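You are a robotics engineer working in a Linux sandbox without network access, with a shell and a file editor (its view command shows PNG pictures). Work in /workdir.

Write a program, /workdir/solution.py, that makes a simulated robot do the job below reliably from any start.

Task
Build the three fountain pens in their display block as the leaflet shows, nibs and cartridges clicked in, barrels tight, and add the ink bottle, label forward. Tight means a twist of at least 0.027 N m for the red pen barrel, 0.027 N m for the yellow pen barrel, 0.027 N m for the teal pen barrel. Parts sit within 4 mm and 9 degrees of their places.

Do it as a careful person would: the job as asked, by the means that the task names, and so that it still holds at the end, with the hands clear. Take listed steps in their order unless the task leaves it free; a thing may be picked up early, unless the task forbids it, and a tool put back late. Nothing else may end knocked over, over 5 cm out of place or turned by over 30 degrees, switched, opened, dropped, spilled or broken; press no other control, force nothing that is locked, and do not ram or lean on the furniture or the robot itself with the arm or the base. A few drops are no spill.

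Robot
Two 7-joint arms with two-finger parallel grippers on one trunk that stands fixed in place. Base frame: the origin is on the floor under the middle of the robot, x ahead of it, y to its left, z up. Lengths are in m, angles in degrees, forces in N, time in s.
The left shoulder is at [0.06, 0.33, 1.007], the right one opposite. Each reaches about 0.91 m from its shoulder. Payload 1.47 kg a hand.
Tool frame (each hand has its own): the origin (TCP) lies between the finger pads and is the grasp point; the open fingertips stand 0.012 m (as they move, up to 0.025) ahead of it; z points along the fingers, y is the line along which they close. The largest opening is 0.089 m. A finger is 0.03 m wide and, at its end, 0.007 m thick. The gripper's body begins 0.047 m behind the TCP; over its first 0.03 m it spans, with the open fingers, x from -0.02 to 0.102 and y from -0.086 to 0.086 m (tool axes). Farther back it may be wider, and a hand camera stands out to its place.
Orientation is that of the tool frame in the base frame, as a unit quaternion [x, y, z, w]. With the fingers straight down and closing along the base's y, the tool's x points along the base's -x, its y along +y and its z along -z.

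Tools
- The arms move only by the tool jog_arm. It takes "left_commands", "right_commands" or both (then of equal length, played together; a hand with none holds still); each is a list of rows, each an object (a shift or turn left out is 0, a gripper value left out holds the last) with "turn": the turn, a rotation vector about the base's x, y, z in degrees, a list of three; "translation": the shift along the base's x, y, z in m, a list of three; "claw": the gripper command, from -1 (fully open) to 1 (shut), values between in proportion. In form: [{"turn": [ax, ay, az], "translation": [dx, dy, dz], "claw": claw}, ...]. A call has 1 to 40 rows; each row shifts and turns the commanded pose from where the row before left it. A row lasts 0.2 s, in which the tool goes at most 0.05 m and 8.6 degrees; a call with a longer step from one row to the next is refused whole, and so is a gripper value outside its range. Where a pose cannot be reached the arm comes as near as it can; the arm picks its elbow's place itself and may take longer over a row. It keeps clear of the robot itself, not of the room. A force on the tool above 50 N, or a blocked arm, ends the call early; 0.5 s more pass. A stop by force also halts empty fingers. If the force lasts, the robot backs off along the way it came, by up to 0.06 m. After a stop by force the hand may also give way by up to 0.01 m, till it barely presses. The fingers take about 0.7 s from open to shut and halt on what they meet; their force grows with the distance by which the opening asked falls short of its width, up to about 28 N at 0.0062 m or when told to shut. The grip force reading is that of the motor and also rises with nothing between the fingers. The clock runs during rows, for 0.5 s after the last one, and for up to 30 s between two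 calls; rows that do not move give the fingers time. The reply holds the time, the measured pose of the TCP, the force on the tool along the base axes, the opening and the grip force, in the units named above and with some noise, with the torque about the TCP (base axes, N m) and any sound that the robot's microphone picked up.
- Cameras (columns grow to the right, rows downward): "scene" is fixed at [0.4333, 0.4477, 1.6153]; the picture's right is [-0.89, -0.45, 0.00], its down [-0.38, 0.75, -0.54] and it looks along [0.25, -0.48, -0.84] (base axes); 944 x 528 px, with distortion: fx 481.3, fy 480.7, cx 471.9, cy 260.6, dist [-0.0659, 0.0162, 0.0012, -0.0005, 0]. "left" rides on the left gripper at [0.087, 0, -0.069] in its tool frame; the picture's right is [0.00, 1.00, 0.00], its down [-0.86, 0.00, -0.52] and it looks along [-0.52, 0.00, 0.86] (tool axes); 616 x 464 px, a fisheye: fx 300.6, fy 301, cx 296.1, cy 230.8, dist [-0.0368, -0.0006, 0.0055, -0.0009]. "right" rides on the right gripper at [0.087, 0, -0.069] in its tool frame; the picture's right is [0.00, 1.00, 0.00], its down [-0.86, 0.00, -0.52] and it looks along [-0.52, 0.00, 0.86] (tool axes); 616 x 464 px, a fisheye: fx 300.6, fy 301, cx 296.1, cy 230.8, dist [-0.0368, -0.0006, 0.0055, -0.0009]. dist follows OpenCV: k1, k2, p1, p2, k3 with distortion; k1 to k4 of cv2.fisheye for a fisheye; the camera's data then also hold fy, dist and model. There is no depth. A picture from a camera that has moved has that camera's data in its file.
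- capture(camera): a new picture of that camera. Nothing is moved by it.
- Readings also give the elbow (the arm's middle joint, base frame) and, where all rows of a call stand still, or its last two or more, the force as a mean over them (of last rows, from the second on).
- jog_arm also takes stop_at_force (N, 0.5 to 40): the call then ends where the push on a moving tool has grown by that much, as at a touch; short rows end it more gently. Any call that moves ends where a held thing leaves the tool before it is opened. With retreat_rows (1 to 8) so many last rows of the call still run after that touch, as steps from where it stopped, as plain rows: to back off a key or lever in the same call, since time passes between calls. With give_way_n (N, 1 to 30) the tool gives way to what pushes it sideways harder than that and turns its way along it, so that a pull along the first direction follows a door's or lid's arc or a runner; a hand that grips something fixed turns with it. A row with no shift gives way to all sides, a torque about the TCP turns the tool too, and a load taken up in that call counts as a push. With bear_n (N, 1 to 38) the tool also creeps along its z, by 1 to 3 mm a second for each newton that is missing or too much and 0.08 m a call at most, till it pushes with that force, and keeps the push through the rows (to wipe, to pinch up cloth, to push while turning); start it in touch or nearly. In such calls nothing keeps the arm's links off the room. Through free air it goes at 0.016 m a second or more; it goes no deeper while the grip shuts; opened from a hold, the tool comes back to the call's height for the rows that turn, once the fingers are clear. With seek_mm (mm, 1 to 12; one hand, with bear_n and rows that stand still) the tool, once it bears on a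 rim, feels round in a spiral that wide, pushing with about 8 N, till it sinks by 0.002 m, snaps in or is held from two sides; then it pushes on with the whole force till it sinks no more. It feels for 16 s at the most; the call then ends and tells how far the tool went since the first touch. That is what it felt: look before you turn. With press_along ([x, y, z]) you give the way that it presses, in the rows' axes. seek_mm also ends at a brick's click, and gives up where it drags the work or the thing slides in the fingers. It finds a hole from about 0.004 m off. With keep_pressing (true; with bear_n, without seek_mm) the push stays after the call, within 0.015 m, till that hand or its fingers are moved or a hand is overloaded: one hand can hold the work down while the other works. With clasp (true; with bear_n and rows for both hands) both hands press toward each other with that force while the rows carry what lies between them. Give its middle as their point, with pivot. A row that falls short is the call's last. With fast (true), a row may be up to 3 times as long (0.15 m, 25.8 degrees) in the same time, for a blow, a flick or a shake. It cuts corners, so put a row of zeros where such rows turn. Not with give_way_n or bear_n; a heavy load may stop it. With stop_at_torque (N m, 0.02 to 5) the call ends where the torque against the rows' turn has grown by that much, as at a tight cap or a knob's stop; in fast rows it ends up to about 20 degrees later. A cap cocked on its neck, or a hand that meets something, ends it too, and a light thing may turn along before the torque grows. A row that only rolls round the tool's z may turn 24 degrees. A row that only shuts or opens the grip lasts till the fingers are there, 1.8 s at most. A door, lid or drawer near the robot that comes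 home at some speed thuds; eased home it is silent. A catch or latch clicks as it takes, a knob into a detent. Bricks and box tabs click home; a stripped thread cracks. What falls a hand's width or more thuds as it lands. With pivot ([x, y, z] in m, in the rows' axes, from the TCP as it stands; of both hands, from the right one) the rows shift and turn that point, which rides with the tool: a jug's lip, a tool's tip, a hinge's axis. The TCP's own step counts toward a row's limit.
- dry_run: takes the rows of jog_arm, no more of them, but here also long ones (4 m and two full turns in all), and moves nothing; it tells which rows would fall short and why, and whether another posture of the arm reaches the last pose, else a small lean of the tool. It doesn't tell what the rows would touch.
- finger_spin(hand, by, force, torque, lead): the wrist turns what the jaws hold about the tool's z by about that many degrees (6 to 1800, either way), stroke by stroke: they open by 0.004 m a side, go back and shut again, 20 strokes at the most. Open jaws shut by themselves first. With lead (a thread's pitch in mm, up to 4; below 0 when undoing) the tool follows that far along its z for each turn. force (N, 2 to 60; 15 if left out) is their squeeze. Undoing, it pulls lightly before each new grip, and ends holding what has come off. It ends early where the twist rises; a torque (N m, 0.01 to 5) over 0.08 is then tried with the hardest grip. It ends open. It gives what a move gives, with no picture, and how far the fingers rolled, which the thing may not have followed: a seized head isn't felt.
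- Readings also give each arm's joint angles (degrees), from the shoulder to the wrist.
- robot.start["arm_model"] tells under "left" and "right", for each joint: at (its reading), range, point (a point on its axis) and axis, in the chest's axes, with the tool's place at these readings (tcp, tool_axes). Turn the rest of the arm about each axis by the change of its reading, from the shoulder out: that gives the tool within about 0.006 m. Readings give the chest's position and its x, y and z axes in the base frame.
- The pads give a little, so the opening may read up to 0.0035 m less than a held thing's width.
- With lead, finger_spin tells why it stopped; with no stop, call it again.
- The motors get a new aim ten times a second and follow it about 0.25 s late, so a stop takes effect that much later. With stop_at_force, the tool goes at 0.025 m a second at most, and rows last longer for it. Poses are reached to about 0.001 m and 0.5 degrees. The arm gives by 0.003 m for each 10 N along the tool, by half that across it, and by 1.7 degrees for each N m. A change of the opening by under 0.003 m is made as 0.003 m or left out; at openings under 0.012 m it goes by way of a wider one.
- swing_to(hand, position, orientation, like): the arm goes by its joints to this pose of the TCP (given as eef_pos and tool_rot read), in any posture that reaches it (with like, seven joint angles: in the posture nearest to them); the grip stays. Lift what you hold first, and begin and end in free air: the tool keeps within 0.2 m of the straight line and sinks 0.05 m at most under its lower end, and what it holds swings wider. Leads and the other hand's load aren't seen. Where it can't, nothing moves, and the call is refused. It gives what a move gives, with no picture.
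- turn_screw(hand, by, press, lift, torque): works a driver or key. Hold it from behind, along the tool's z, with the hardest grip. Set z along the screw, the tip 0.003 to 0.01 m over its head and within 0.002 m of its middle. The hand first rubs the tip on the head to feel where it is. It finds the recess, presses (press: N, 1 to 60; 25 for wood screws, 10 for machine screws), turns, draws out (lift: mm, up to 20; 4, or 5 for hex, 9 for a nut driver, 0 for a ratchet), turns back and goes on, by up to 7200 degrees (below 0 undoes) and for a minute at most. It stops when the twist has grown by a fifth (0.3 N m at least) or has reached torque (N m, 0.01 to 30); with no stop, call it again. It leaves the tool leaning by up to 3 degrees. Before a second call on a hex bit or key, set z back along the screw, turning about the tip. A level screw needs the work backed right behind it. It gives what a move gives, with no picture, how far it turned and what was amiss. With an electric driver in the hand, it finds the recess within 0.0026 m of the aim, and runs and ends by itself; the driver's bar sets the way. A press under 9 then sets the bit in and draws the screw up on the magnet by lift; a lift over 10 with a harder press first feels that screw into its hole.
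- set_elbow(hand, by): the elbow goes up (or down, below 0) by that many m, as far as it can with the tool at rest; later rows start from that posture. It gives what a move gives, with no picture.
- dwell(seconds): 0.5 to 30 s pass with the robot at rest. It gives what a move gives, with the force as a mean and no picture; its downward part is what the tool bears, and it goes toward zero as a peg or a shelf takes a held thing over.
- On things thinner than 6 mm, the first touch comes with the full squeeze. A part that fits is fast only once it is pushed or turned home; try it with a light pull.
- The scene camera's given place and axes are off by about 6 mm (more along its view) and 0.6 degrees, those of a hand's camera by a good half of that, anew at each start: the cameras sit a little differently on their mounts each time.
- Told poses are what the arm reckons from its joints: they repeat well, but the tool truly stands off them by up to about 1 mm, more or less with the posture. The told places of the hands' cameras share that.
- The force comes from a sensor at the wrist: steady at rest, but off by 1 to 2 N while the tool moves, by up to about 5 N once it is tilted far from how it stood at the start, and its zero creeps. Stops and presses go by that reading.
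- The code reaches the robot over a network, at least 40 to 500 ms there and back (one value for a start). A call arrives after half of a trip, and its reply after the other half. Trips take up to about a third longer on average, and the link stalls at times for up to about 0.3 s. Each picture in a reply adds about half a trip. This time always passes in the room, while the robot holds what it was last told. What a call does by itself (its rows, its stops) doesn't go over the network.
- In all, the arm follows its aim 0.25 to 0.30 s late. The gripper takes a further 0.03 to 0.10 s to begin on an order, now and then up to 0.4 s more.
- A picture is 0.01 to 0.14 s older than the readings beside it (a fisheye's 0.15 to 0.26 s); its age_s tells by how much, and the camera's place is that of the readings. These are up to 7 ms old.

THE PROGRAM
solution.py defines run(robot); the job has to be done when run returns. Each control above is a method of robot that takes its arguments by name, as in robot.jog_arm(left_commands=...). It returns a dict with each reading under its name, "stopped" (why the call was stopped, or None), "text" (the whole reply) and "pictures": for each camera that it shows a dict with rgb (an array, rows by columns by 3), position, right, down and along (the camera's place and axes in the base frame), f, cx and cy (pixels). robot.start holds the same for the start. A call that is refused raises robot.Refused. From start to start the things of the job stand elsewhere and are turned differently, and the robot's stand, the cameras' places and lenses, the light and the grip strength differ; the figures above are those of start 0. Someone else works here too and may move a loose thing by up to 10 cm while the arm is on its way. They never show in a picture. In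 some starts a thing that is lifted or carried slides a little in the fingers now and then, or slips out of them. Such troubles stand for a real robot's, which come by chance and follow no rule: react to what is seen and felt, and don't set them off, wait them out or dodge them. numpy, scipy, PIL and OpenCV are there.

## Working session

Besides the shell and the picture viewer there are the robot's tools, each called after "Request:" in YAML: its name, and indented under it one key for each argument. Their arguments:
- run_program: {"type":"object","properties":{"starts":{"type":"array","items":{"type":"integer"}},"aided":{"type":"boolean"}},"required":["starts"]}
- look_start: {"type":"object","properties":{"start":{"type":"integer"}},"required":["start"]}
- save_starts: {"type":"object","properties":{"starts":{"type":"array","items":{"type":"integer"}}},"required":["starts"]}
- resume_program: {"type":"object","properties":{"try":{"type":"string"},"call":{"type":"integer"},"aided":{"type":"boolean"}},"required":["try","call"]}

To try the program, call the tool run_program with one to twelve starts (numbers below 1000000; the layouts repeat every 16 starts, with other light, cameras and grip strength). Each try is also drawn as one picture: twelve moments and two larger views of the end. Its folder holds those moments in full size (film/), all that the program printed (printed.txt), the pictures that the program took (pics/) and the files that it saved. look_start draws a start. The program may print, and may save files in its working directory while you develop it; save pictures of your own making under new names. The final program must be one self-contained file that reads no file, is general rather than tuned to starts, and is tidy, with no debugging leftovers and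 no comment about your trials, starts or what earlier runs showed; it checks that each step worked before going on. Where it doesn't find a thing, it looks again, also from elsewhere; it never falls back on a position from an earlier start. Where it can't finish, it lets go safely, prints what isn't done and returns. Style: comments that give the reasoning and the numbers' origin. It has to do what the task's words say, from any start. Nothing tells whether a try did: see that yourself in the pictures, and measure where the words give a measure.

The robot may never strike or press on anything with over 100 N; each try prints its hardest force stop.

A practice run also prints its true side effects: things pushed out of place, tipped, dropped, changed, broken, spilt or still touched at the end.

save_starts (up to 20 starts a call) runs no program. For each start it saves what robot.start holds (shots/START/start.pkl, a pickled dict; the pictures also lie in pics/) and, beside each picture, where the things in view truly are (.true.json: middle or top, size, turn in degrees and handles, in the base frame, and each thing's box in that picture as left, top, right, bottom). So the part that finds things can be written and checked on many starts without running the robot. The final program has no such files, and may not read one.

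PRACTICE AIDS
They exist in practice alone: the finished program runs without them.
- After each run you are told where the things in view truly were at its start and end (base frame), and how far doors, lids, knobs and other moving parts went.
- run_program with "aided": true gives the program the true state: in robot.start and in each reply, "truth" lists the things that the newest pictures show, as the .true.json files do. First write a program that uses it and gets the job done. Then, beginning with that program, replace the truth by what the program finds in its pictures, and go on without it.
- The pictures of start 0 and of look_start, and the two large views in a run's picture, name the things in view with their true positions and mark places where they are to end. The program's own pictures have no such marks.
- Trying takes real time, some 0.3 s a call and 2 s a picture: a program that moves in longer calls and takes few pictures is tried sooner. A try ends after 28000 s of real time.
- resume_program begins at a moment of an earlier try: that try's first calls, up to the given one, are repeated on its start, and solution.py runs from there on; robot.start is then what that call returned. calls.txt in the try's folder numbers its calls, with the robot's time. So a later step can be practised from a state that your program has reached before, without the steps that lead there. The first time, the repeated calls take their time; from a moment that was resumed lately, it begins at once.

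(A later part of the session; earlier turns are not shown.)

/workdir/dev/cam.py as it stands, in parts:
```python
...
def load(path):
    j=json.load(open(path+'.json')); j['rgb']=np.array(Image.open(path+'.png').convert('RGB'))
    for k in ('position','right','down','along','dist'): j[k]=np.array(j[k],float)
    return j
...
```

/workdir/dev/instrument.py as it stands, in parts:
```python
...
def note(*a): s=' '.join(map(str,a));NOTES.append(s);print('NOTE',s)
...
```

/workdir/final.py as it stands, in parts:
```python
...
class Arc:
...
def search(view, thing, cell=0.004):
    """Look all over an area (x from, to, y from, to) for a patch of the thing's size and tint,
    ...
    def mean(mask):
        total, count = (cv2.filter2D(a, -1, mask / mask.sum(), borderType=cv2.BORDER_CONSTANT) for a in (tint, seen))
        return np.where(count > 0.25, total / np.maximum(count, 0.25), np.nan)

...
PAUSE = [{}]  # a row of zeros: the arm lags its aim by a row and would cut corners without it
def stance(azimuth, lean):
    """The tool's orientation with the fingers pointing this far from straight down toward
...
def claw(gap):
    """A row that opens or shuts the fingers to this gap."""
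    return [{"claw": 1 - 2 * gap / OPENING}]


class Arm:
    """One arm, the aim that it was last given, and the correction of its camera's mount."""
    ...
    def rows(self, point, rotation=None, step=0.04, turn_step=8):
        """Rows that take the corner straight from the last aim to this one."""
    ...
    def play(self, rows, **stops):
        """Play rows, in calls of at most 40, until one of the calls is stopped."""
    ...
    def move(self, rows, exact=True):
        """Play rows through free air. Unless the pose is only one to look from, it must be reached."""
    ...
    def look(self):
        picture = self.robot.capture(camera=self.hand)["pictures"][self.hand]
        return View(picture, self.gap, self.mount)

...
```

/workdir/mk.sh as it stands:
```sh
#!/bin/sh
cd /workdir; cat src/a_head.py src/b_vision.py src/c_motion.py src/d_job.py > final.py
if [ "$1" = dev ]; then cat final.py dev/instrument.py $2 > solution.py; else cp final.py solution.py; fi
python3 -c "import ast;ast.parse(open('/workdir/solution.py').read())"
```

```bash
cd /workdir; cat > dev/tw.py <<'E'
import sys,re,numpy as np
# prints wound-released twist per stroke for each tighten step
for f in sys.argv[1:]:
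    step=None;prev=None;out=[]
    for l in open(f+'/log.txt'):
        if l.startswith('====='):
            if out: print(f[5:],step,' '.join(out))
            step=l.strip()[6:];out=[]
        elif 'screw_down' in l.split(' ')[0]:
            m=re.search(r' ([lr]) [\d.]+ p .*M \[([-\d.]+), ([-\d.]+), ([-\d.]+)\] g ([\d.]+) ([\d.]+)',l)
            g=float(m[5]);mz=float(m[4])
            if prev and prev[0]<0.02 and g>0.02: out.append('%d/%.0f'%(round((prev[1]-mz)*100),prev[2]))
            prev=(g,mz,float(m[6]))
        elif l.startswith('NOTE'): out.append('|')
    if out: print(f[5:],step,' '.join(out))
E
python3 dev/tw.py runs/032*; awk "/===== teal barrel tighten/{f=1;next} /=====/{f=0} f" runs/032_start55/log.txt | sed -n '1,8p;40,62p' | cut -c1-210
```

```text
032_start49 teal cap add_part |
032_start49 red cartridge add_part | | | |
032_start49 yellow barrel tighten -1/6 0/7 2/8 2/8 0/7 1/7 1/8 1/9 -2/7 0/6 1/10 0/7 -1/6 8/7 10/8 1/7
032_start49 teal barrel tighten 1/7 1/7 2/8 1/8 1/8 0/8 -1/7 -1/8 0/7 3/7 3/8 1/8 3/9 1/8 3/8 9/8 -1/8
032_start49 ink bottle add_bottle |
032_start51 red barrel tighten -2/11 3/10 -1/8 0/11 2/10 -1/10 1/10 3/8 1/11 9/11 1/11 5/12 5/13
032_start51 yellow barrel tighten 0/11 -3/11 1/10 2/11 -4/9 6/11 -4/10 -2/11 3/8 1/9 -5/11 6/11 0/12
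032_start51 teal barrel tighten -2/10 2/11 4/10 2/10 1/11 -1/10 -2/10 -1/11 2/10 -1/11 2/10 6/10 0/11
032_start52 red barrel tighten 2/11 0/11 1/10 -1/13 0/10 -1/11 -2/11 2/10 4/13 -1/11 0/11 11/11 3/11
032_start52 yellow barrel tighten 2/13 2/11 3/10 3/11 1/11 -2/11 3/11 0/11 3/11 0/11 5/13 6/10 -2/11
032_start52 teal barrel tighten 0/10 -1/11 -3/11 2/10 0/13 -3/11 0/11 -1/11 -4/10 0/14 3/11 9/11 0/12
032_start54 red barrel tighten -2/7 0/8 3/8 -6/6 3/8 2/8 1/7 1/8 0/8 -1/6 4/8 3/8 -2/7 5/8 6/8 -1/7
032_start54 yellow barrel tighten 3/6 3/8 0/7 3/6 2/7 1/6 1/8 4/8 -3/6 -2/8 -2/8 0/6 3/8 3/8 1/9 3/8 3/8 5/8 -1/8
032_start54 teal barrel tighten -1/7 0/8 -1/6 1/6 2/8 2/8 1/8 -1/5 0/5 -1/9 0/8 6/8 1/6
032_start55 red barrel tighten -1/6 -1/8 -1/7 6/7 0/7 -3/7 0/7 -1/8 1/7 3/8 -3/7 1/7 -1/7 9/8 3/8 6/8 2/7
032_start55 yellow barrel tighten 6/8 3/8 6/7 -3/7 -3/7 5/7 4/8 -3/7 6/7 -1/8 1/7 7/8 -2/8 5/7 4/8 4/8 3/7 0/8 9/10 -2/7
032_start55 teal barrel tighten 1/6 1/7 1/7 0/8 1/8 4/7 1/8 -2/8 1/8 2/7 0/7 -1/7 1/8 1/8 3/7 2/7 0/7 4/8 3/10 1/10 4/12 3/13 | 2/7 1/7 1/8 2/7 2/6 1/8 3/7 3/8 2/7 0/7 -1/7 3/7 -1/7 3/8 1/7 2/7 1/8 2/11 4/10 4/10 3/10 1/10 | 2/8 2/7 2/8 -1/6 3/7 3/7 2/7 5/7 2/8 5/8 1/7 1/8 4/8 3/7 2/7 1/6 3/9 2/9 3/10 1/10 3/10 1/10 | |
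032_start56 red cartridge add_part | | | |
032_start56 yellow barrel tighten -1/7 0/7 0/8 2/7 -1/8 0/9 0/8 0/8 0/7 0/8 1/8 6/8 -1/8
032_start56 teal barrel tighten -1/8 -2/8 1/8 -2/8 0/9 2/8 0/8 0/8 -2/7 -1/8 0/9 6/8 -1/8
032_start56 ink bottle add_bottle | | | | | | | | |
032_start57 red barrel tighten 1/13 1/11 -1/11 -3/11 1/12 2/11 4/11 0/11 0/11 3/12 0/12 14/13 0/11
032_start57 yellow barrel tighten -2/11 0/11 -2/11 -4/10 0/10 1/10 3/13 -2/11 0/11 -3/11 -1/12 10/13 -3/12
032_start57 teal barrel tighten 0/10 -1/11 1/11 0/11 0/10 4/11 1/10 1/10 2/11 2/10 -2/11 11/13 -1/11
032_start58 yellow cap add_part |
032_start58 red barrel tighten 0/11 2/11 0/10 0/11 2/11 -1/11 2/11 1/10 -2/10 2/11 1/11 7/11 -4/10
032_start58 yellow barrel tighten 0/11 1/11 4/10 1/11 -1/11 0/10 0/12 0/11 -2/11 -1/10 -2/13 8/10 0/11
032_start58 teal barrel tighten 0/11 0/11 -1/10 0/11 -4/11 -2/11 1/11 0/10 1/11 1/11 4/11 7/12 1/10
032_start59 rack of barrels and cartridges survey |
032_start59 red barrel tighten -7/11 0/8 0/10 3/10 2/11 0/11 3/8 -1/10 -1/11 -2/11 1/10 8/10 2/11
032_start59 yellow barrel tighten 1/10 -1/8 -2/8 0/10 0/10 2/12 -1/10 0/9 3/11 -1/10 2/11 8/11 -2/11
032_start59 teal barrel tighten 2/10 -3/11 -1/11 0/10 0/11 -2/10 -1/8 4/8 -1/11 1/10 -4/11 7/10 1/10
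032_start60 red barrel tighten 3/8 -2/7 0/7 -1/8 1/8 2/7 0/8 -1/8 1/7 0/8 -2/8 7/8 1/8
032_start60 yellow barrel tighten -1/8 3/8 4/8 0/8 2/8 3/8 0/8 0/9 0/8 1/7 1/8 7/7 0/9
032_start60 teal barrel tighten 1/8 -1/8 1/7 0/7 0/7 1/8 -2/8 0/8 0/8 0/7 1/8 8/9 0/9
032_start61 red barrel tighten 0/7 2/7 -2/8 -1/8 0/9 -1/7 3/8 1/7 0/7 1/7 1/8 1/9 3/9 6/10 -4/8
032_start61 yellow barrel tighten 3/8 0/7 -1/8 5/8 0/8 1/7 -2/7 -2/8 0/8 2/8 -1/8 3/9 8/7 -3/8
032_start61 teal barrel tighten 0/7 -1/8 -3/8 4/8 0/7 -3/8 0/8 2/8 0/8 -2/8 1/8 4/8 7/10 0/8
032_start61 ink bottle add_bottle |
032_start63 yellow cap add_part |
032_start63 red barrel tighten -2/11 1/10 -3/10 3/10 0/11 2/11 -3/11 -4/10 -3/11 -1/11 1/10 7/10 2/10
032_start63 yellow barrel tighten 5/11 1/11 -1/14 3/11 -3/10 1/11 -2/11 -2/11 0/11 1/10 -1/11 3/11 6/11 3/11
032_start63 teal barrel tighten 0/11 3/11 0/11 0/11 0/10 0/11 -1/11 0/11 0/11 0/11 -2/11 1/10 5/12 4/12 2/12 3/13 3/14 3/14 5/15 -1/12
tighten/release r 725.5 p [ 0.7694 -0.0427  0.9154] foot 0.9154 e [ 0.4 -0.2  0.4] F [0.4, 0.3, 0.5] M [-0.05, 0.1, -0.01] g 0.0268 0.0 q [21 41  2 73 -3 35  2]  
tighten/sight/stand_off r 728.0 p [ 0.6731 -0.0821  0.9204] foot 0.9204 e [0.7 0.7 0.4] F [0.6, 0.5, 0.3] M [-0.06, 0.1, -0.02] g 0.0268 0.0 q [ 19  19   3 111  -2  15   2]  
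  SEARCH Block [  0.7775  -0.0133 -12.7272] 0.78
  LOC 41 Block True [  0.7775  -0.0133 -12.7272] err [ 0.5  0.7 -0.7]
tighten r 731.0 p [ 0.771  -0.0429  0.9152] foot 0.9152 e [ 0.1 -0.3  0.2] F [0.8, 0.3, 0.2] M [-0.04, 0.12, 0.0] g 0.0268 0.1 q [20 36  2 92 -4  7  3]  
tighten/feel r 734.2 p [ 0.7707 -0.0426  0.8657] foot 0.8657 e [-0.2  0.1 -0.3] F [0.9, 0.4, 0.2] M [-0.05, 0.12, -0.01] g 0.0268 0.1 q [21 41  1 93 -4  2  4]  
tighten/screw_down r 736.3 p [ 0.7713 -0.043   0.8666] foot 0.8666 e [ 0.4 -0.4  0.6] F [0.7, 0.5, -0.2] M [-0.04, 0.06, 0.04] g 0.0268 0.1 q [-19  61  54  76 -12  32 -54]  
tighten/screw_down r 740.4 p [ 0.7708 -0.0429  0.8657] foot 0.8657 e [-0.1 -0.3  0.1] F [0.5, -0.1, 1.4] M [-0.02, 0.09, -0.03] g 0.0156 5.9 q [ 60  58 -49  76   3  31  58]  
tighten/screw_down r 831.8 p [ 0.7707 -0.043   0.8619] foot 0.8619 e [-0.2 -0.4  0.2] F [0.7, 0.4, -0.3] M [-0.01, 0.06, 0.04] g 0.0283 0.0 q [-20  62  55  76 -14  31 -53]  
tighten/screw_down r 835.7 p [ 0.7709 -0.0427  0.8613] foot 0.8613 e [-0.  -0.1  0. ] F [0.5, -0.5, 0.6] M [-0.13, 0.06, -0.06] g 0.0156 7.0 q [ 59  57 -46  76  -1  30  61]  
tighten/screw_down r 837.4 p [ 0.7708 -0.0427  0.8613] foot 0.8613 e [-0.1 -0.1  0. ] F [0.3, 0.4, 0.5] M [-0.01, 0.08, -0.05] g 0.0279 0.0 q [ 59  57 -46  76  -1  30  61]  
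tighten/screw_down r 840.3 p [ 0.7701 -0.0422  0.861 ] foot 0.8610 e [-0.8  0.4 -0.3] F [0.5, 0.6, -0.1] M [-0.06, 0.07, 0.02] g 0.0279 0.1 q [-20  63  56  76 -16  32 -51]  
tighten/screw_down r 844.4 p [ 0.771  -0.0426  0.861 ] foot 0.8610 e [ 0.1 -0.   0.1] F [0.5, 0.1, 1.0] M [-0.07, 0.07, -0.05] g 0.0156 7.6 q [ 59  57 -47  76  -1  30  61]  
tighten/screw_down r 846.1 p [ 0.7709 -0.0427  0.861 ] foot 0.8610 e [ 0.  -0.1  0.1] F [0.4, 0.4, 0.6] M [-0.01, 0.1, -0.06] g 0.0283 0.0 q [ 59  57 -47  76  -1  30  61]  
tighten/screw_down r 849.2 p [ 0.7714 -0.0423  0.861 ] foot 0.8610 e [0.5 0.3 0. ] F [0.5, 0.6, -0.1] M [-0.05, 0.06, 0.02] g 0.0283 0.1 q [-20  63  56  76 -16  31 -51]  
tighten/screw_down r 853.1 p [ 0.771  -0.043   0.8608] foot 0.8608 e [ 0.1 -0.4  0.2] F [0.6, -0.3, 2.6] M [-0.12, 0.05, -0.05] g 0.0156 7.8 q [ 59  58 -47  76   0  30  61]  
tighten/screw_down r 854.8 p [ 0.7708 -0.0428  0.8606] foot 0.8606 e [-0.1 -0.2  0. ] F [0.4, 0.5, 0.6] M [-0.01, 0.09, -0.06] g 0.0283 0.0 q [ 59  58 -47  76   0  30  61]  
tighten/screw_down r 857.7 p [ 0.7705 -0.0423  0.8615] foot 0.8615 e [-0.4  0.2  0.5] F [0.7, 0.8, 0.0] M [-0.07, 0.09, 0.03] g 0.0283 0.1 q [-20  63  56  76 -16  31 -51]  
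tighten/screw_down r 861.6 p [ 0.7713 -0.0433  0.861 ] foot 0.8610 e [ 0.4 -0.7  0.4] F [0.5, 0.2, 2.3] M [-0.1, 0.02, -0.06] g 0.0156 7.4 q [ 59  57 -46  77  -1  30  61]  
tighten/screw_down r 863.3 p [ 0.771  -0.043   0.8605] foot 0.8605 e [ 0.1 -0.4 -0.1] F [0.5, 0.7, 0.4] M [-0.05, 0.09, -0.09] g 0.0283 0.2 q [ 59  58 -47  76  -1  30  61]  
tighten/screw_down r 866.4 p [ 0.7706 -0.0428  0.8609] foot 0.8609 e [-0.3 -0.2 -0.1] F [0.6, 0.8, -0.3] M [-0.05, 0.06, 0.02] g 0.0283 0.1 q [-20  63  56  76 -16  31 -51]  
tighten/screw_down r 870.3 p [ 0.7715 -0.0428  0.8608] foot 0.8608 e [ 0.6 -0.2  0.2] F [0.4, 0.2, 2.0] M [-0.05, 0.09, -0.05] g 0.0156 7.4 q [ 58  56 -45  76  -4  30  62]  
tighten/screw_down r 872.0 p [ 0.7712 -0.0429  0.8603] foot 0.8603 e [ 0.3 -0.3 -0.3] F [0.7, 0.6, 0.5] M [-0.03, 0.12, -0.07] g 0.0283 0.1 q [ 58  56 -45  76  -4  30  62]  
tighten/screw_down r 875.0 p [ 0.7711 -0.0428  0.8608] foot 0.8608 e [ 0.2 -0.2 -0.2] F [0.5, 0.7, -0.2] M [-0.05, 0.05, 0.02] g 0.0283 0.1 q [-20  64  57  76 -18  32 -51]  
tighten/screw_down r 879.8 p [ 0.7708 -0.0425  0.8611] foot 0.8611 e [-0.1  0.   0.5] F [0.3, 0.4, 3.0] M [-0.06, 0.08, -0.05] g 0.0156 7.0 q [ 58  57 -45  76  -3  30  63]  
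tighten/screw_down r 881.5 p [ 0.7708 -0.0421  0.8605] foot 0.8605 e [-0.1  0.5 -0.1] F [0.4, 0.5, 0.6] M [-0.03, 0.1, -0.05] g 0.0283 0.0 q [ 58  57 -45  76  -3  30  62]  
tighten/screw_down r 884.4 p [ 0.7708 -0.043   0.8607] foot 0.8607 e [-0.1 -0.5 -0.3] F [0.6, 0.9, -0.4] M [-0.05, 0.05, 0.03] g 0.0283 0.0 q [-20  64  57  76 -18  31 -51]  
tighten/screw_down r 888.3 p [ 0.7712 -0.0421  0.8611] foot 0.8611 e [0.3 0.5 0.5] F [0.5, 0.7, 2.6] M [-0.06, 0.08, -0.06] g 0.0156 8.0 q [ 57  56 -43  76  -6  31  64]  
tighten/screw_down r 890.0 p [ 0.7713 -0.0425  0.8604] foot 0.8604 e [ 0.4  0.1 -0.2] F [0.4, 0.8, 0.4] M [-0.07, 0.1, -0.1] g 0.0283 0.0 q [ 57  56 -43  76  -6  31  64]  
tighten/screw_down r 893.0 p [ 0.7709 -0.043   0.8612] foot 0.8612 e [ 0.  -0.4  0.2] F [0.6, 0.9, -0.1] M [-0.09, 0.07, 0.02] g 0.0283 0.1 q [-20  64  57  75 -19  32 -50]  
tighten/screw_down r 897.1 p [ 0.7713 -0.0424  0.8615] foot 0.8615 e [0.4 0.1 0.9] F [0.6, -0.9, 2.5] M [-0.2, 0.06, -0.05] g 0.016 9.7 q [ 57  56 -44  76  -5  31  64]  
```

```bash
cd /workdir; python3 - <<'E'
import pickle
L=pickle.load(open('runs/032_start55/log.pkl','rb'))
for i,l in enumerate(L):
    if 'barrel' in l['step'] and 'rack' not in l['step'] or 'bottle' in l['step']:
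        t=l['truth'];print(i,l['step'],[(k.split()[0][0]+k.split()[-1][:3],t[k]['yaw'],t[k]['foot_top_z'][0]) for k in t if k.split()[0] in('teal','yellow') and 'cartr' not in k], t['pen display block']['yaw'])
print(L[-1]['truth']['teal pen barrel'])
E
awk "/===== teal barrel tighten/{f=1;next} /=====/{f=0} f" runs/032_start55/log.txt | sed -n '62,75p' | cut -c1-210;  awk "/===== teal barrel tighten/{f=1;next} /=====/{f=0} f" runs/032_start57/log.txt | tail -12 | cut -c1-210
```

```text
33 red barrel add_part [('ycap', -100.0, 0.75), ('tcap', -102.0, 0.75), ('yuni', -103.0, 0.786), ('ybar', -77.0, 0.745), ('tuni', -102.0, 0.786), ('tbar', -77.0, 0.745)] -102.0
34 red barrel add_part [('ycap', -100.0, 0.75), ('tcap', -102.0, 0.75), ('yuni', -103.0, 0.786), ('ybar', -77.0, 0.745), ('tuni', -102.0, 0.786), ('tbar', -77.0, 0.745)] -102.0
35 red barrel tighten [('ycap', -100.0, 0.75), ('tcap', -102.0, 0.75), ('yuni', -103.0, 0.786), ('ybar', -77.0, 0.745), ('tuni', -102.0, 0.786), ('tbar', -77.0, 0.745)] -102.0
36 yellow barrel add_part [('ycap', -100.0, 0.75), ('tcap', -102.0, 0.75), ('yuni', -103.0, 0.786), ('ybar', -77.0, 0.745), ('tuni', -102.0, 0.786), ('tbar', -77.0, 0.745)] -102.0
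37 yellow barrel add_part [('ycap', -100.0, 0.75), ('tcap', -102.0, 0.75), ('yuni', -103.0, 0.786), ('ybar', -49.0, 0.868), ('tuni', -102.0, 0.786), ('tbar', -77.0, 0.745)] -102.0
38 yellow barrel tighten [('ycap', -99.0, 0.75), ('tcap', -102.0, 0.75), ('yuni', -102.0, 0.786), ('ybar', -50.0, 0.823), ('tuni', -102.0, 0.786), ('tbar', -77.0, 0.745)] -102.0
39 teal barrel add_part [('ycap', -101.0, 0.75), ('tcap', -102.0, 0.75), ('yuni', -103.0, 0.786), ('ybar', -51.0, 0.818), ('tuni', -102.0, 0.786), ('tbar', -77.0, 0.745)] -102.0
40 teal barrel add_part [('ycap', -101.0, 0.75), ('tcap', -102.0, 0.75), ('yuni', -103.0, 0.786), ('ybar', -51.0, 0.818), ('tuni', -102.0, 0.786), ('tbar', -63.0, 0.868)] -102.0
41 teal barrel tighten [('ycap', -101.0, 0.75), ('tcap', -102.0, 0.75), ('yuni', -103.0, 0.786), ('ybar', -51.0, 0.818), ('tuni', -102.0, 0.786), ('tbar', -63.0, 0.823)] -102.0
42 teal barrel tighten [('ycap', -101.0, 0.75), ('tcap', -108.0, 0.75), ('yuni', -103.0, 0.786), ('ybar', -51.0, 0.818), ('tuni', -109.0, 0.786), ('tbar', -69.0, 0.818)] -102.0
43 teal barrel tighten [('ycap', -101.0, 0.75), ('tcap', -108.0, 0.75), ('yuni', -103.0, 0.786), ('ybar', -51.0, 0.818), ('tuni', -108.0, 0.786), ('tbar', -69.0, 0.818)] -102.0
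44 ink bottle add_bottle [('ycap', -101.0, 0.75), ('tcap', -109.0, 0.75), ('yuni', -103.0, 0.786), ('ybar', -51.0, 0.818), ('tuni', -109.0, 0.786), ('tbar', -69.0, 0.818)] -102.0
45 ink bottle add_bottle [('ycap', -101.0, 0.75), ('tcap', -109.0, 0.75), ('yuni', -103.0, 0.786), ('ybar', -51.0, 0.818), ('tuni', -109.0, 0.786), ('tbar', -69.0, 0.818)] -102.0
46 ink bottle add_bottle [('ycap', -101.0, 0.75), ('tcap', -109.0, 0.75), ('yuni', -103.0, 0.786), ('ybar', -51.0, 0.818), ('tuni', -109.0, 0.786), ('tbar', -69.0, 0.818)] -102.0
47 ink bottle add_bottle [('ycap', -101.0, 0.75), ('tcap', -109.0, 0.75), ('yuni', -103.0, 0.786), ('ybar', -51.0, 0.818), ('tuni', -109.0, 0.786), ('tbar', -69.0, 0.818)] -102.0
{'name': 'teal pen barrel', 'centre': [0.775, -0.044, 0.858], 'size': [0.016, 0.016, 0.08], 'yaw': -69.0, 'tilt': 3, 'foot_top_z': [0.818, 0.899]}
tighten/screw_down r 897.1 p [ 0.7713 -0.0424  0.8615] foot 0.8615 e [0.4 0.1 0.9] F [0.6, -0.9, 2.5] M [-0.2, 0.06, -0.05] g 0.016 9.7 q [ 57  56 -44  76  -5  31  64]  
tighten/screw_down r 898.9 p [ 0.7714 -0.0423  0.8606] foot 0.8606 e [0.5 0.3 0. ] F [0.3, 0.7, 0.7] M [-0.04, 0.11, -0.08] g 0.0283 0.0 q [ 57  56 -44  76  -5  31  64]  
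tighten/screw_down r 901.9 p [ 0.7712 -0.0425  0.8608] foot 0.8608 e [ 0.3  0.1 -0.2] F [0.5, 1.1, -0.1] M [-0.1, 0.05, 0.02] g 0.0283 0.1 q [-20  64  57  76 -19  32 -50]  
tighten/screw_down r 905.8 p [ 0.7709 -0.0426  0.8614] foot 0.8614 e [ 0.  -0.1  0.8] F [0.7, -0.2, 2.8] M [-0.12, 0.07, -0.05] g 0.016 10.0 q [ 56  55 -42  76  -8  31  65]  
tighten/screw_down r 907.5 p [ 0.7709 -0.0427  0.8603] foot 0.8603 e [ 0.  -0.2 -0.3] F [0.5, 0.6, 0.8] M [-0.02, 0.13, -0.06] g 0.0283 0.1 q [ 56  56 -42  76  -8  31  65]  
tighten/screw_down r 910.4 p [ 0.7706 -0.0421  0.8608] foot 0.8608 e [-0.3  0.5 -0.2] F [0.6, 1.0, -0.2] M [-0.08, 0.07, 0.03] g 0.0283 0.1 q [-21  65  58  75 -20  32 -49]  
tighten/screw_down r 914.3 p [ 0.7714 -0.0425  0.8618] foot 0.8618 e [0.5 0.  1.2] F [0.3, -0.3, 2.4] M [-0.12, 0.1, -0.04] g 0.016 11.9 q [ 57  56 -43  76  -7  31  65]  
tighten/screw_down r 916.0 p [ 0.7715 -0.0426  0.8609] foot 0.8609 e [0.6 0.  0.3] F [0.3, 0.7, 0.5] M [-0.04, 0.08, -0.08] g 0.0279 0.0 q [ 56  56 -42  76  -7  31  65]  
tighten/screw_down r 919.0 p [ 0.7709 -0.043   0.8618] foot 0.8618 e [ 0.1 -0.4  0.8] F [0.4, 0.9, 0.3] M [-0.12, 0.07, 0.01] g 0.0279 0.1 q [-21  64  58  76 -20  32 -49]  
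tighten/screw_down r 922.9 p [ 0.7712 -0.0427  0.8616] foot 0.8616 e [ 0.3 -0.1  1. ] F [0.5, -0.2, 3.1] M [-0.09, 0.04, -0.04] g 0.016 13.3 q [ 56  55 -41  76 -10  31  66]  
tighten/screw_down r 924.6 p [ 0.771  -0.0425  0.8601] foot 0.8601 e [ 0.1  0.  -0.5] F [0.4, 0.6, 0.5] M [-0.04, 0.1, -0.07] g 0.0279 0.1 q [ 56  55 -41  76 -10  31  66]  
NOTE UNFINISHED teal barrel tighten it does not get tight
teal barrel: it does not get tight
release l 925.7 p [0.5549 0.3002 0.9953] foot 0.9953 e [0.7 0.8 1.1] F [-0.3, 0.2, -0.1] M [-0.02, -0.03, -0.02] g 0.0364 0.1 q [ 59 -16 -51 124 -20  47  18]  
tighten/screw_down r 818.3 p [ 0.7281 -0.0252  0.8608] foot 0.8608 e [-0.7  0.3 -1.3] F [-1.2, 1.0, 0.6] M [-0.16, -0.12, -0.16] g 0.028 0.0 q [  7  43  14  82  46  39 -90]  
tighten/screw_down r 823.4 p [ 0.7286 -0.0259  0.8617] foot 0.8617 e [-0.2 -0.4 -0.1] F [-0.3, 0.6, 0.0] M [-0.04, -0.03, -0.04] g 0.0157 10.4 q [ 78  71 -71  82  38  36  43]  
tighten/screw_down r 825.0 p [ 0.7286 -0.0259  0.8617] foot 0.8617 e [-0.2 -0.4 -0.1] F [-0.4, 0.8, 0.1] M [-0.06, -0.04, -0.06] g 0.028 0.1 q [ 78  71 -71  82  38  36  43]  
tighten/screw_down r 828.2 p [ 0.7287 -0.0258  0.8621] foot 0.8621 e [-0.1 -0.3  0.4] F [-1.3, 1.2, 0.6] M [-0.2, -0.14, -0.19] g 0.028 0.2 q [  8  43  12  82  48  40 -91]  
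tighten/screw_down r 832.5 p [ 0.7286 -0.0262  0.8616] foot 0.8616 e [-0.1 -0.7  0.3] F [-0.6, 0.7, 0.3] M [-0.09, -0.07, -0.05] g 0.016 11.1 q [ 78  71 -71  82  39  36  42]  
tighten/screw_down r 834.2 p [ 0.7286 -0.0262  0.8616] foot 0.8616 e [-0.1 -0.7  0.3] F [-0.7, 0.7, 0.2] M [-0.05, -0.05, -0.03] g 0.0285 0.0 q [ 78  71 -71  82  39  36  42]  
tighten/screw_down r 838.0 p [ 0.7291 -0.0259  0.8605] foot 0.8605 e [ 0.3 -0.4 -0.8] F [-1.5, 1.1, 0.8] M [-0.21, -0.14, -0.19] g 0.0285 0.1 q [  9  43  10  81  49  41 -92]  
tighten/screw_down r 843.1 p [ 0.7288 -0.0256  0.8606] foot 0.8606 e [ 0.  -0.1 -0.3] F [-1.1, 1.1, 0.5] M [-0.1, -0.02, 0.05] g 0.016 12.7 q [ 78  72 -72  82  39  36  42]  
tighten/screw_down r 844.8 p [ 0.7288 -0.0256  0.8606] foot 0.8606 e [ 0.  -0.1 -0.3] F [-0.7, 1.0, 0.2] M [-0.08, -0.04, -0.06] g 0.0285 0.0 q [ 78  72 -72  82  39  36  42]  
tighten/screw_down r 846.8 p [ 0.7287 -0.0252  0.8606] foot 0.8606 e [-0.1  0.3 -0.3] F [-0.7, 1.1, 0.3] M [-0.1, -0.05, -0.08] g 0.016 10.8 q [ 78  70 -71  85  42  33  36]  
tighten/screw_down/release r 847.9 p [ 0.7292 -0.0257  0.8608] foot 0.8608 e [ 0.4 -0.2 -0.1] F [-0.7, 1.0, 0.3] M [-0.08, -0.04, -0.07] g 0.0285 0.0 q [ 78  70 -70  85  42  33  36]  
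tighten r 850.4 p [ 0.7287 -0.0261  0.915 ] foot 0.9150 e [-0.1 -0.6  0. ] F [-1.2, 1.2, 0.4] M [-0.14, -0.08, -0.18] g 0.0285 0.0 q [ 48  34 -24  98  50   9 -38]  
```

```bash
cd /workdir; cat > dev/endst.py <<'E'
import pickle,sys,numpy as np
for f in sys.argv[1:]:
    L=pickle.load(open(f+'/log.pkl','rb'));t=L[-1]['truth'];b=t['pen display block'];a=np.radians(b['yaw']);u=np.array([np.cos(a),np.sin(a)]);v=np.array([-u[1],u[0]])
    s=''
    for c,k in (('red',-.09),('yellow',-.03),('teal',.03)):
        for p in ('pen cap','pen barrel'):
            x=t[c+' '+p];d=np.array(x['centre'][:2])-b['centre'][:2]
            s+=' %s(%+.0f,%+.0f t%s y%+.0f)'%(c[0]+p[4],(d@u-k)*1000,d@v*1000,x.get('tilt',0),x['yaw']-b['yaw'] if 'cap' in p else 0)
    print(f[5:],s)
E
python3 dev/endst.py runs/032* runs/025*
```

```text
032_start49  rc(-0,-2 t0 y+1) rb(+315,-114 t0 y+0) yc(-0,-2 t0 y+2) yb(+0,-1 t0 y+0) tc(+0,-2 t0 y-1) tb(+0,-1 t0 y+0)
032_start51  rc(+1,-2 t0 y-3) rb(+0,-0 t0 y+0) yc(+0,-2 t0 y-1) yb(+0,-1 t0 y+0) tc(-0,-3 t0 y+2) tb(-0,-2 t0 y+0)
032_start52  rc(-0,-1 t0 y+1) rb(-0,-0 t0 y+0) yc(+0,-2 t0 y-3) yb(-0,-0 t0 y+0) tc(+0,-3 t0 y-2) tb(+0,-2 t0 y+0)
032_start54  rc(-1,-2 t0 y+1) rb(-0,-0 t0 y+0) yc(-1,-2 t0 y-2) yb(-1,-1 t0 y+0) tc(-1,-2 t0 y-1) tb(-0,-0 t0 y+0)
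032_start55  rc(-1,-1 t0 y+0) rb(-0,+0 t0 y+0) yc(-1,-0 t0 y+1) yb(-1,+1 t0 y+0) tc(-0,-1 t3 y-7) tb(-0,+4 t3 y+0)
032_start56  rc(+372,-193 t82 y-29) rb(+412,-31 t0 y+0) yc(-0,-2 t0 y+6) yb(-1,-0 t0 y+0) tc(-0,-2 t0 y+1) tb(+0,-0 t0 y+0)
032_start57  rc(+0,-3 t0 y+0) rb(-0,-1 t0 y+0) yc(-0,-3 t0 y+0) yb(-0,-2 t0 y+0) tc(-1,-2 t0 y+0) tb(-1,-1 t0 y+0)
032_start58  rc(-0,-3 t0 y+1) rb(-1,-1 t0 y+0) yc(-0,-1 t0 y+1) yb(-0,+0 t0 y+0) tc(+0,-1 t0 y-2) tb(+0,-0 t0 y+0)
032_start59  rc(-0,-2 t0 y-1) rb(-0,+0 t0 y+0) yc(+0,-2 t0 y+0) yb(-0,+0 t0 y+0) tc(+0,-0 t0 y+0) tb(+0,+1 t0 y+0)
032_start60  rc(-0,-3 t0 y-2) rb(+1,-1 t0 y+0) yc(-0,-1 t0 y-2) yb(+0,+0 t0 y+0) tc(-0,-1 t0 y+0) tb(-0,-0 t0 y+0)
032_start61  rc(-1,-2 t0 y+2) rb(-0,-1 t0 y+0) yc(-0,-1 t0 y+1) yb(-0,-0 t0 y+0) tc(-0,-3 t0 y+0) tb(-0,-2 t0 y+0)
032_start63  rc(-0,-0 t0 y-3) rb(-0,+2 t0 y+0) yc(-1,-2 t0 y+2) yb(-1,-0 t0 y+0) tc(-1,-2 t0 y+0) tb(-1,+0 t0 y+0)
025_start32  rc(-0,-2 t0 y+2) rb(-0,-1 t0 y+0) yc(+0,-3 t0 y+2) yb(+0,-2 t0 y+0) tc(+0,-2 t0 y+2) tb(+0,-1 t0 y+0)
025_start37  rc(-1,-1 t0 y+5) rb(-0,+0 t0 y+0) yc(+1,-1 t0 y-1) yb(+0,-0 t0 y+0) tc(-0,-1 t0 y+2) tb(+1,+0 t0 y+0)
025_start38  rc(-0,-2 t0 y+3) rb(-0,-0 t0 y+0) yc(-1,-2 t0 y+5) yb(-1,-1 t0 y+0) tc(-0,-1 t0 y+1) tb(+0,-0 t0 y+0)
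025_start42  rc(-0,-2 t0 y+6) rb(-1,-0 t0 y+0) yc(-0,-2 t0 y+0) yb(-0,-1 t0 y+0) tc(+0,-0 t0 y+4) tb(+0,+1 t0 y+0)
```

```bash
cd /workdir; grep " 87[0-9]\.\| 88[0-9]\." runs/032_start55/calls.txt; cat > dev/x1.py <<'E'


def _run(robot):
    a=Arm(robot,'right')
    z=a.rotation.apply([0,0,1]);az=np.degrees(np.arctan2(z[1],z[0]));lean=np.degrees(np.arccos(-z[2]));H=a.point.copy()
    def tr():
        a.look();return [(TR[k]['centre'],TR[k]['yaw'],TR[k].get('tilt')) for k in ('teal pen cap','teal pen barrel')]
    def tw(n=4):
        o=[]
        for _ in range(n): a.play(PAUSE);o.append(a.twist)
        return np.round(o,3)
    note(az,lean,tr())
    az-=40
    for g,turn,step in ((0.0128,80,8),(0.012,80,8),(0.012,20,2),(0.011,20,2),(0.012,8,1)):
        a.move(a.rows(H,stance(az+turn/2,lean)))
        a.play(claw(g)+a.rows(H,stance(az-turn/2,lean),turn_step=step));w0=a.twist
        w=tw();a.play(claw(0.028));r=tw();note(g,turn,round(w0,3),w,r,round(w.mean()-r.mean(),3),tr())
E
./mk.sh dev dev/x1.py
```

```text
422 870.3 s jog_arm
423 872.0 s jog_arm
424 875.0 s jog_arm
425 879.8 s jog_arm
426 881.5 s jog_arm
427 884.4 s jog_arm
428 888.3 s jog_arm
```

Request:
resume_program:
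  try: "032_start55"
  call: 426
  aided: true

```text
start 55: the program ran to its end; ended at 897 s after 15 calls; force stops 0; side effects: wj pen teal barrel is still touched; picture: runs/034_start55/film.png
truly, at the start (base frame, m): pen display block middle [0.777, -0.014, 0.756], turned -102.0 degrees; red pen cap middle [0.641, 0.163, 0.775], turned -90.0 degrees; yellow pen cap middle [0.641, 0.103, 0.775], turned -90.0 degrees; teal pen cap middle [0.641, 0.223, 0.775], turned -90.0 degrees; square ink bottle middle [0.6, -0.116, 0.77], turned -96.0 degrees; red nib unit middle [0.58, 0.103, 0.785], turned -90.0 degrees; red ink cartridge middle [0.716, -0.372, 0.769], turned -76.0 degrees; red pen barrel middle [0.76, -0.3, 0.785], turned -76.0 degrees; yellow nib unit middle [0.58, 0.223, 0.785], turned -90.0 degrees; yellow ink cartridge middle [0.702, -0.314, 0.769], turned -76.0 degrees; yellow pen barrel middle [0.775, -0.358, 0.785], turned -76.0 degrees; teal nib unit middle [0.58, 0.163, 0.785], turned -90.0 degrees; teal ink cartridge middle [0.687, -0.256, 0.769], turned -76.0 degrees; teal pen barrel middle [0.745, -0.241, 0.785], turned -76.0 degrees; pen parts rack middle [0.613, 0.163, 0.765], turned -90.0 degrees; pen parts rack middle [0.731, -0.307, 0.75], turned -76.0 degrees
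truly, at the end (base frame, m): pen display block middle [0.777, -0.014, 0.756], turned -102.0 degrees; red pen cap middle [0.794, 0.074, 0.781], turned -102.0 degrees; yellow pen cap middle [0.783, 0.016, 0.781], turned -101.0 degrees; teal pen cap middle [0.768, -0.043, 0.781], turned -105.0 degrees; square ink bottle middle [0.6, -0.116, 0.77], turned -96.0 degrees; red nib unit middle [0.796, 0.074, 0.808], turned -105.0 degrees; red ink cartridge middle [0.796, 0.074, 0.836], turned -51.0 degrees; red pen barrel middle [0.796, 0.074, 0.858], turned -53.0 degrees; yellow nib unit middle [0.784, 0.016, 0.808], turned -103.0 degrees; yellow ink cartridge middle [0.784, 0.016, 0.836], turned -52.0 degrees; yellow pen barrel middle [0.784, 0.016, 0.858], turned -51.0 degrees; teal nib unit middle [0.77, -0.043, 0.808], turned -105.0 degrees; teal ink cartridge middle [0.769, -0.042, 0.836], turned -55.0 degrees; teal pen barrel middle [0.769, -0.042, 0.858], turned -65.0 degrees; pen parts rack middle [0.612, 0.163, 0.765], turned -90.0 degrees; leaflet middle [1.052, 0.0, 0.873], turned -97.0 degrees
-21.615947830149068 44.86220772552315 [([0.77, -0.043, 0.781], -108.0, 3), ([0.775, -0.044, 0.858], -69.0, 3)]
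0.0128 80 -0.037 [-0.048 -0.038 -0.048 -0.048] [-0.096 -0.085 -0.064 -0.074] 0.034 [([0.769, -0.043, 0.781], -107.0, 0), ([0.77, -0.043, 0.858], -67.0, 0)]
UNFINISHED  the right hand fell short
EXC Traceback (most recent call last):
  File "solution.py", line 862, in run
    try: _run(Spy(robot))
         ~~~~^^^^^^^^^^^^
  File "solution.py", line 881, in _run
    a.move(a.rows(H,stance(az+turn/2,lean)))
    ~~~~~~^^^^^^^^^^^^^^^^^^^^^^^^^^^^^^^^^^
  File "solution.py", line 378, in move
```

```bash
cd /workdir; sed -i 's/az-=40/az+=44/' dev/x1.py; sed -i 's/for g,turn,step in .*/for g,turn,step in ((0.0128,80,8),(0.0128,80,8),(0.012,80,8),(0.012,80,8),(0.012,20,2),(0.012,20,8),(0.011,20,2),(0.012,8,1),(0.011,80,8),(0.0128,20,2)):/' dev/x1.py; ./mk.sh dev dev/x1.py
```

```text
(no output)
```

Request:
resume_program:
  try: "032_start55"
  call: 426
  aided: true

```text
start 55: the program ran to its end; ended at 1022 s after 121 calls; force stops 0; side effects: none; picture: runs/035_start55/film.png
truly, at the start (base frame, m): pen display block middle [0.777, -0.014, 0.756], turned -102.0 degrees; red pen cap middle [0.641, 0.163, 0.775], turned -90.0 degrees; yellow pen cap middle [0.641, 0.103, 0.775], turned -90.0 degrees; teal pen cap middle [0.641, 0.223, 0.775], turned -90.0 degrees; square ink bottle middle [0.6, -0.116, 0.77], turned -96.0 degrees; red nib unit middle [0.58, 0.103, 0.785], turned -90.0 degrees; red ink cartridge middle [0.716, -0.372, 0.769], turned -76.0 degrees; red pen barrel middle [0.76, -0.3, 0.785], turned -76.0 degrees; yellow nib unit middle [0.58, 0.223, 0.785], turned -90.0 degrees; yellow ink cartridge middle [0.702, -0.314, 0.769], turned -76.0 degrees; yellow pen barrel middle [0.775, -0.358, 0.785], turned -76.0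 degrees; teal nib unit middle [0.58, 0.163, 0.785], turned -90.0 degrees; teal ink cartridge middle [0.687, -0.256, 0.769], turned -76.0 degrees; teal pen barrel middle [0.745, -0.241, 0.785], turned -76.0 degrees; pen parts rack middle [0.613, 0.163, 0.765], turned -90.0 degrees; pen parts rack middle [0.731, -0.307, 0.75], turned -76.0 degrees
truly, at the end (base frame, m): pen display block middle [0.777, -0.014, 0.756], turned -102.0 degrees; red pen cap middle [0.794, 0.075, 0.781], turned -102.0 degrees; yellow pen cap middle [0.783, 0.016, 0.781], turned -101.0 degrees; teal pen cap middle [0.769, -0.043, 0.781], turned -109.0 degrees; square ink bottle middle [0.6, -0.116, 0.77], turned -96.0 degrees; red nib unit middle [0.796, 0.074, 0.808], turned -105.0 degrees; red pen barrel middle [0.796, 0.074, 0.858], turned -53.0 degrees; yellow nib unit middle [0.784, 0.016, 0.808], turned -103.0 degrees; yellow pen barrel middle [0.784, 0.016, 0.858], turned -51.0 degrees; teal nib unit middle [0.77, -0.044, 0.808], turned -109.0 degrees; teal pen barrel middle [0.77, -0.044, 0.858], turned -70.0 degrees; leaflet middle [1.052, 0.0, 0.873], turned -97.0 degrees; pen parts rack middle [0.612, 0.163, 0.765], turned -90.0 degrees; pen parts rack middle [0.73, -0.304, 0.75], turned -77.0 degrees
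-21.615947830149068 44.86220772552315 [([0.77, -0.043, 0.781], -108.0, 3), ([0.775, -0.044, 0.858], -69.0, 3)]
0.0128 80 -0.061 [-0.05  -0.061 -0.061 -0.051] [-0.086 -0.086 -0.075 -0.086] 0.027 [([0.769, -0.043, 0.781], -108.0, 2), ([0.773, -0.043, 0.858], -69.0, 2)]
0.0128 80 -0.02 [-0.04  -0.03  -0.04  -0.051] [-0.075 -0.086 -0.075 -0.075] 0.038 [([0.769, -0.043, 0.781], -108.0, 2), ([0.773, -0.043, 0.858], -69.0, 2)]
0.012 80 -0.027 [-0.047 -0.059 -0.048 -0.048] [-0.085 -0.106 -0.096 -0.096] 0.045 [([0.769, -0.043, 0.781], -108.0, 1), ([0.77, -0.042, 0.858], -69.0, 1)]
0.012 80 -0.037 [-0.028 -0.029 -0.028 -0.028] [-0.075 -0.085 -0.095 -0.075] 0.054 [([0.769, -0.043, 0.781], -108.0, 1), ([0.77, -0.042, 0.858], -69.0, 1)]
0.012 20 0.016 [0.002 0.023 0.002 0.012] [-0.032 -0.043 -0.032 -0.022] 0.042 [([0.769, -0.043, 0.781], -108.0, 1), ([0.77, -0.042, 0.858], -69.0, 1)]
0.012 20 0.06 [0.019 0.019 0.018 0.018] [-0.044 -0.054 -0.043 -0.043] 0.064 [([0.769, -0.043, 0.781], -108.0, 1), ([0.77, -0.042, 0.858], -68.0, 1)]
0.011 20 0.089 [0.079 0.08  0.058 0.069] [-0.064 -0.043 -0.053 -0.043] 0.122 [([0.769, -0.043, 0.781], -106.0, 0), ([0.77, -0.044, 0.858], -67.0, 0)]
0.012 8 0.036 [0.019 0.018 0.039 0.028] [-0.043 -0.032 -0.032 -0.042] 0.063 [([0.769, -0.043, 0.781], -108.0, 0), ([0.77, -0.043, 0.858], -69.0, 0)]
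0.011 80 -0.016 [-0.007 -0.008  0.003 -0.008] [-0.064 -0.064 -0.075 -0.075] 0.064 [([0.768, -0.043, 0.781], -108.0, 1), ([0.77, -0.042, 0.858], -69.0, 1)]
0.0128 20 0.023 [0.001 0.012 0.023 0.022] [-0.033 -0.032 -0.032 -0.022] 0.044 [([0.769, -0.043, 0.781], -109.0, 0), ([0.77, -0.044, 0.858], -70.0, 0)] NOTE 0.0128 20 0.023 [0.001 0.012 0.023 0.022] [-0.033 -0.032 -0.032 -0.022] 0.044 [([0.769, -0.043,
```

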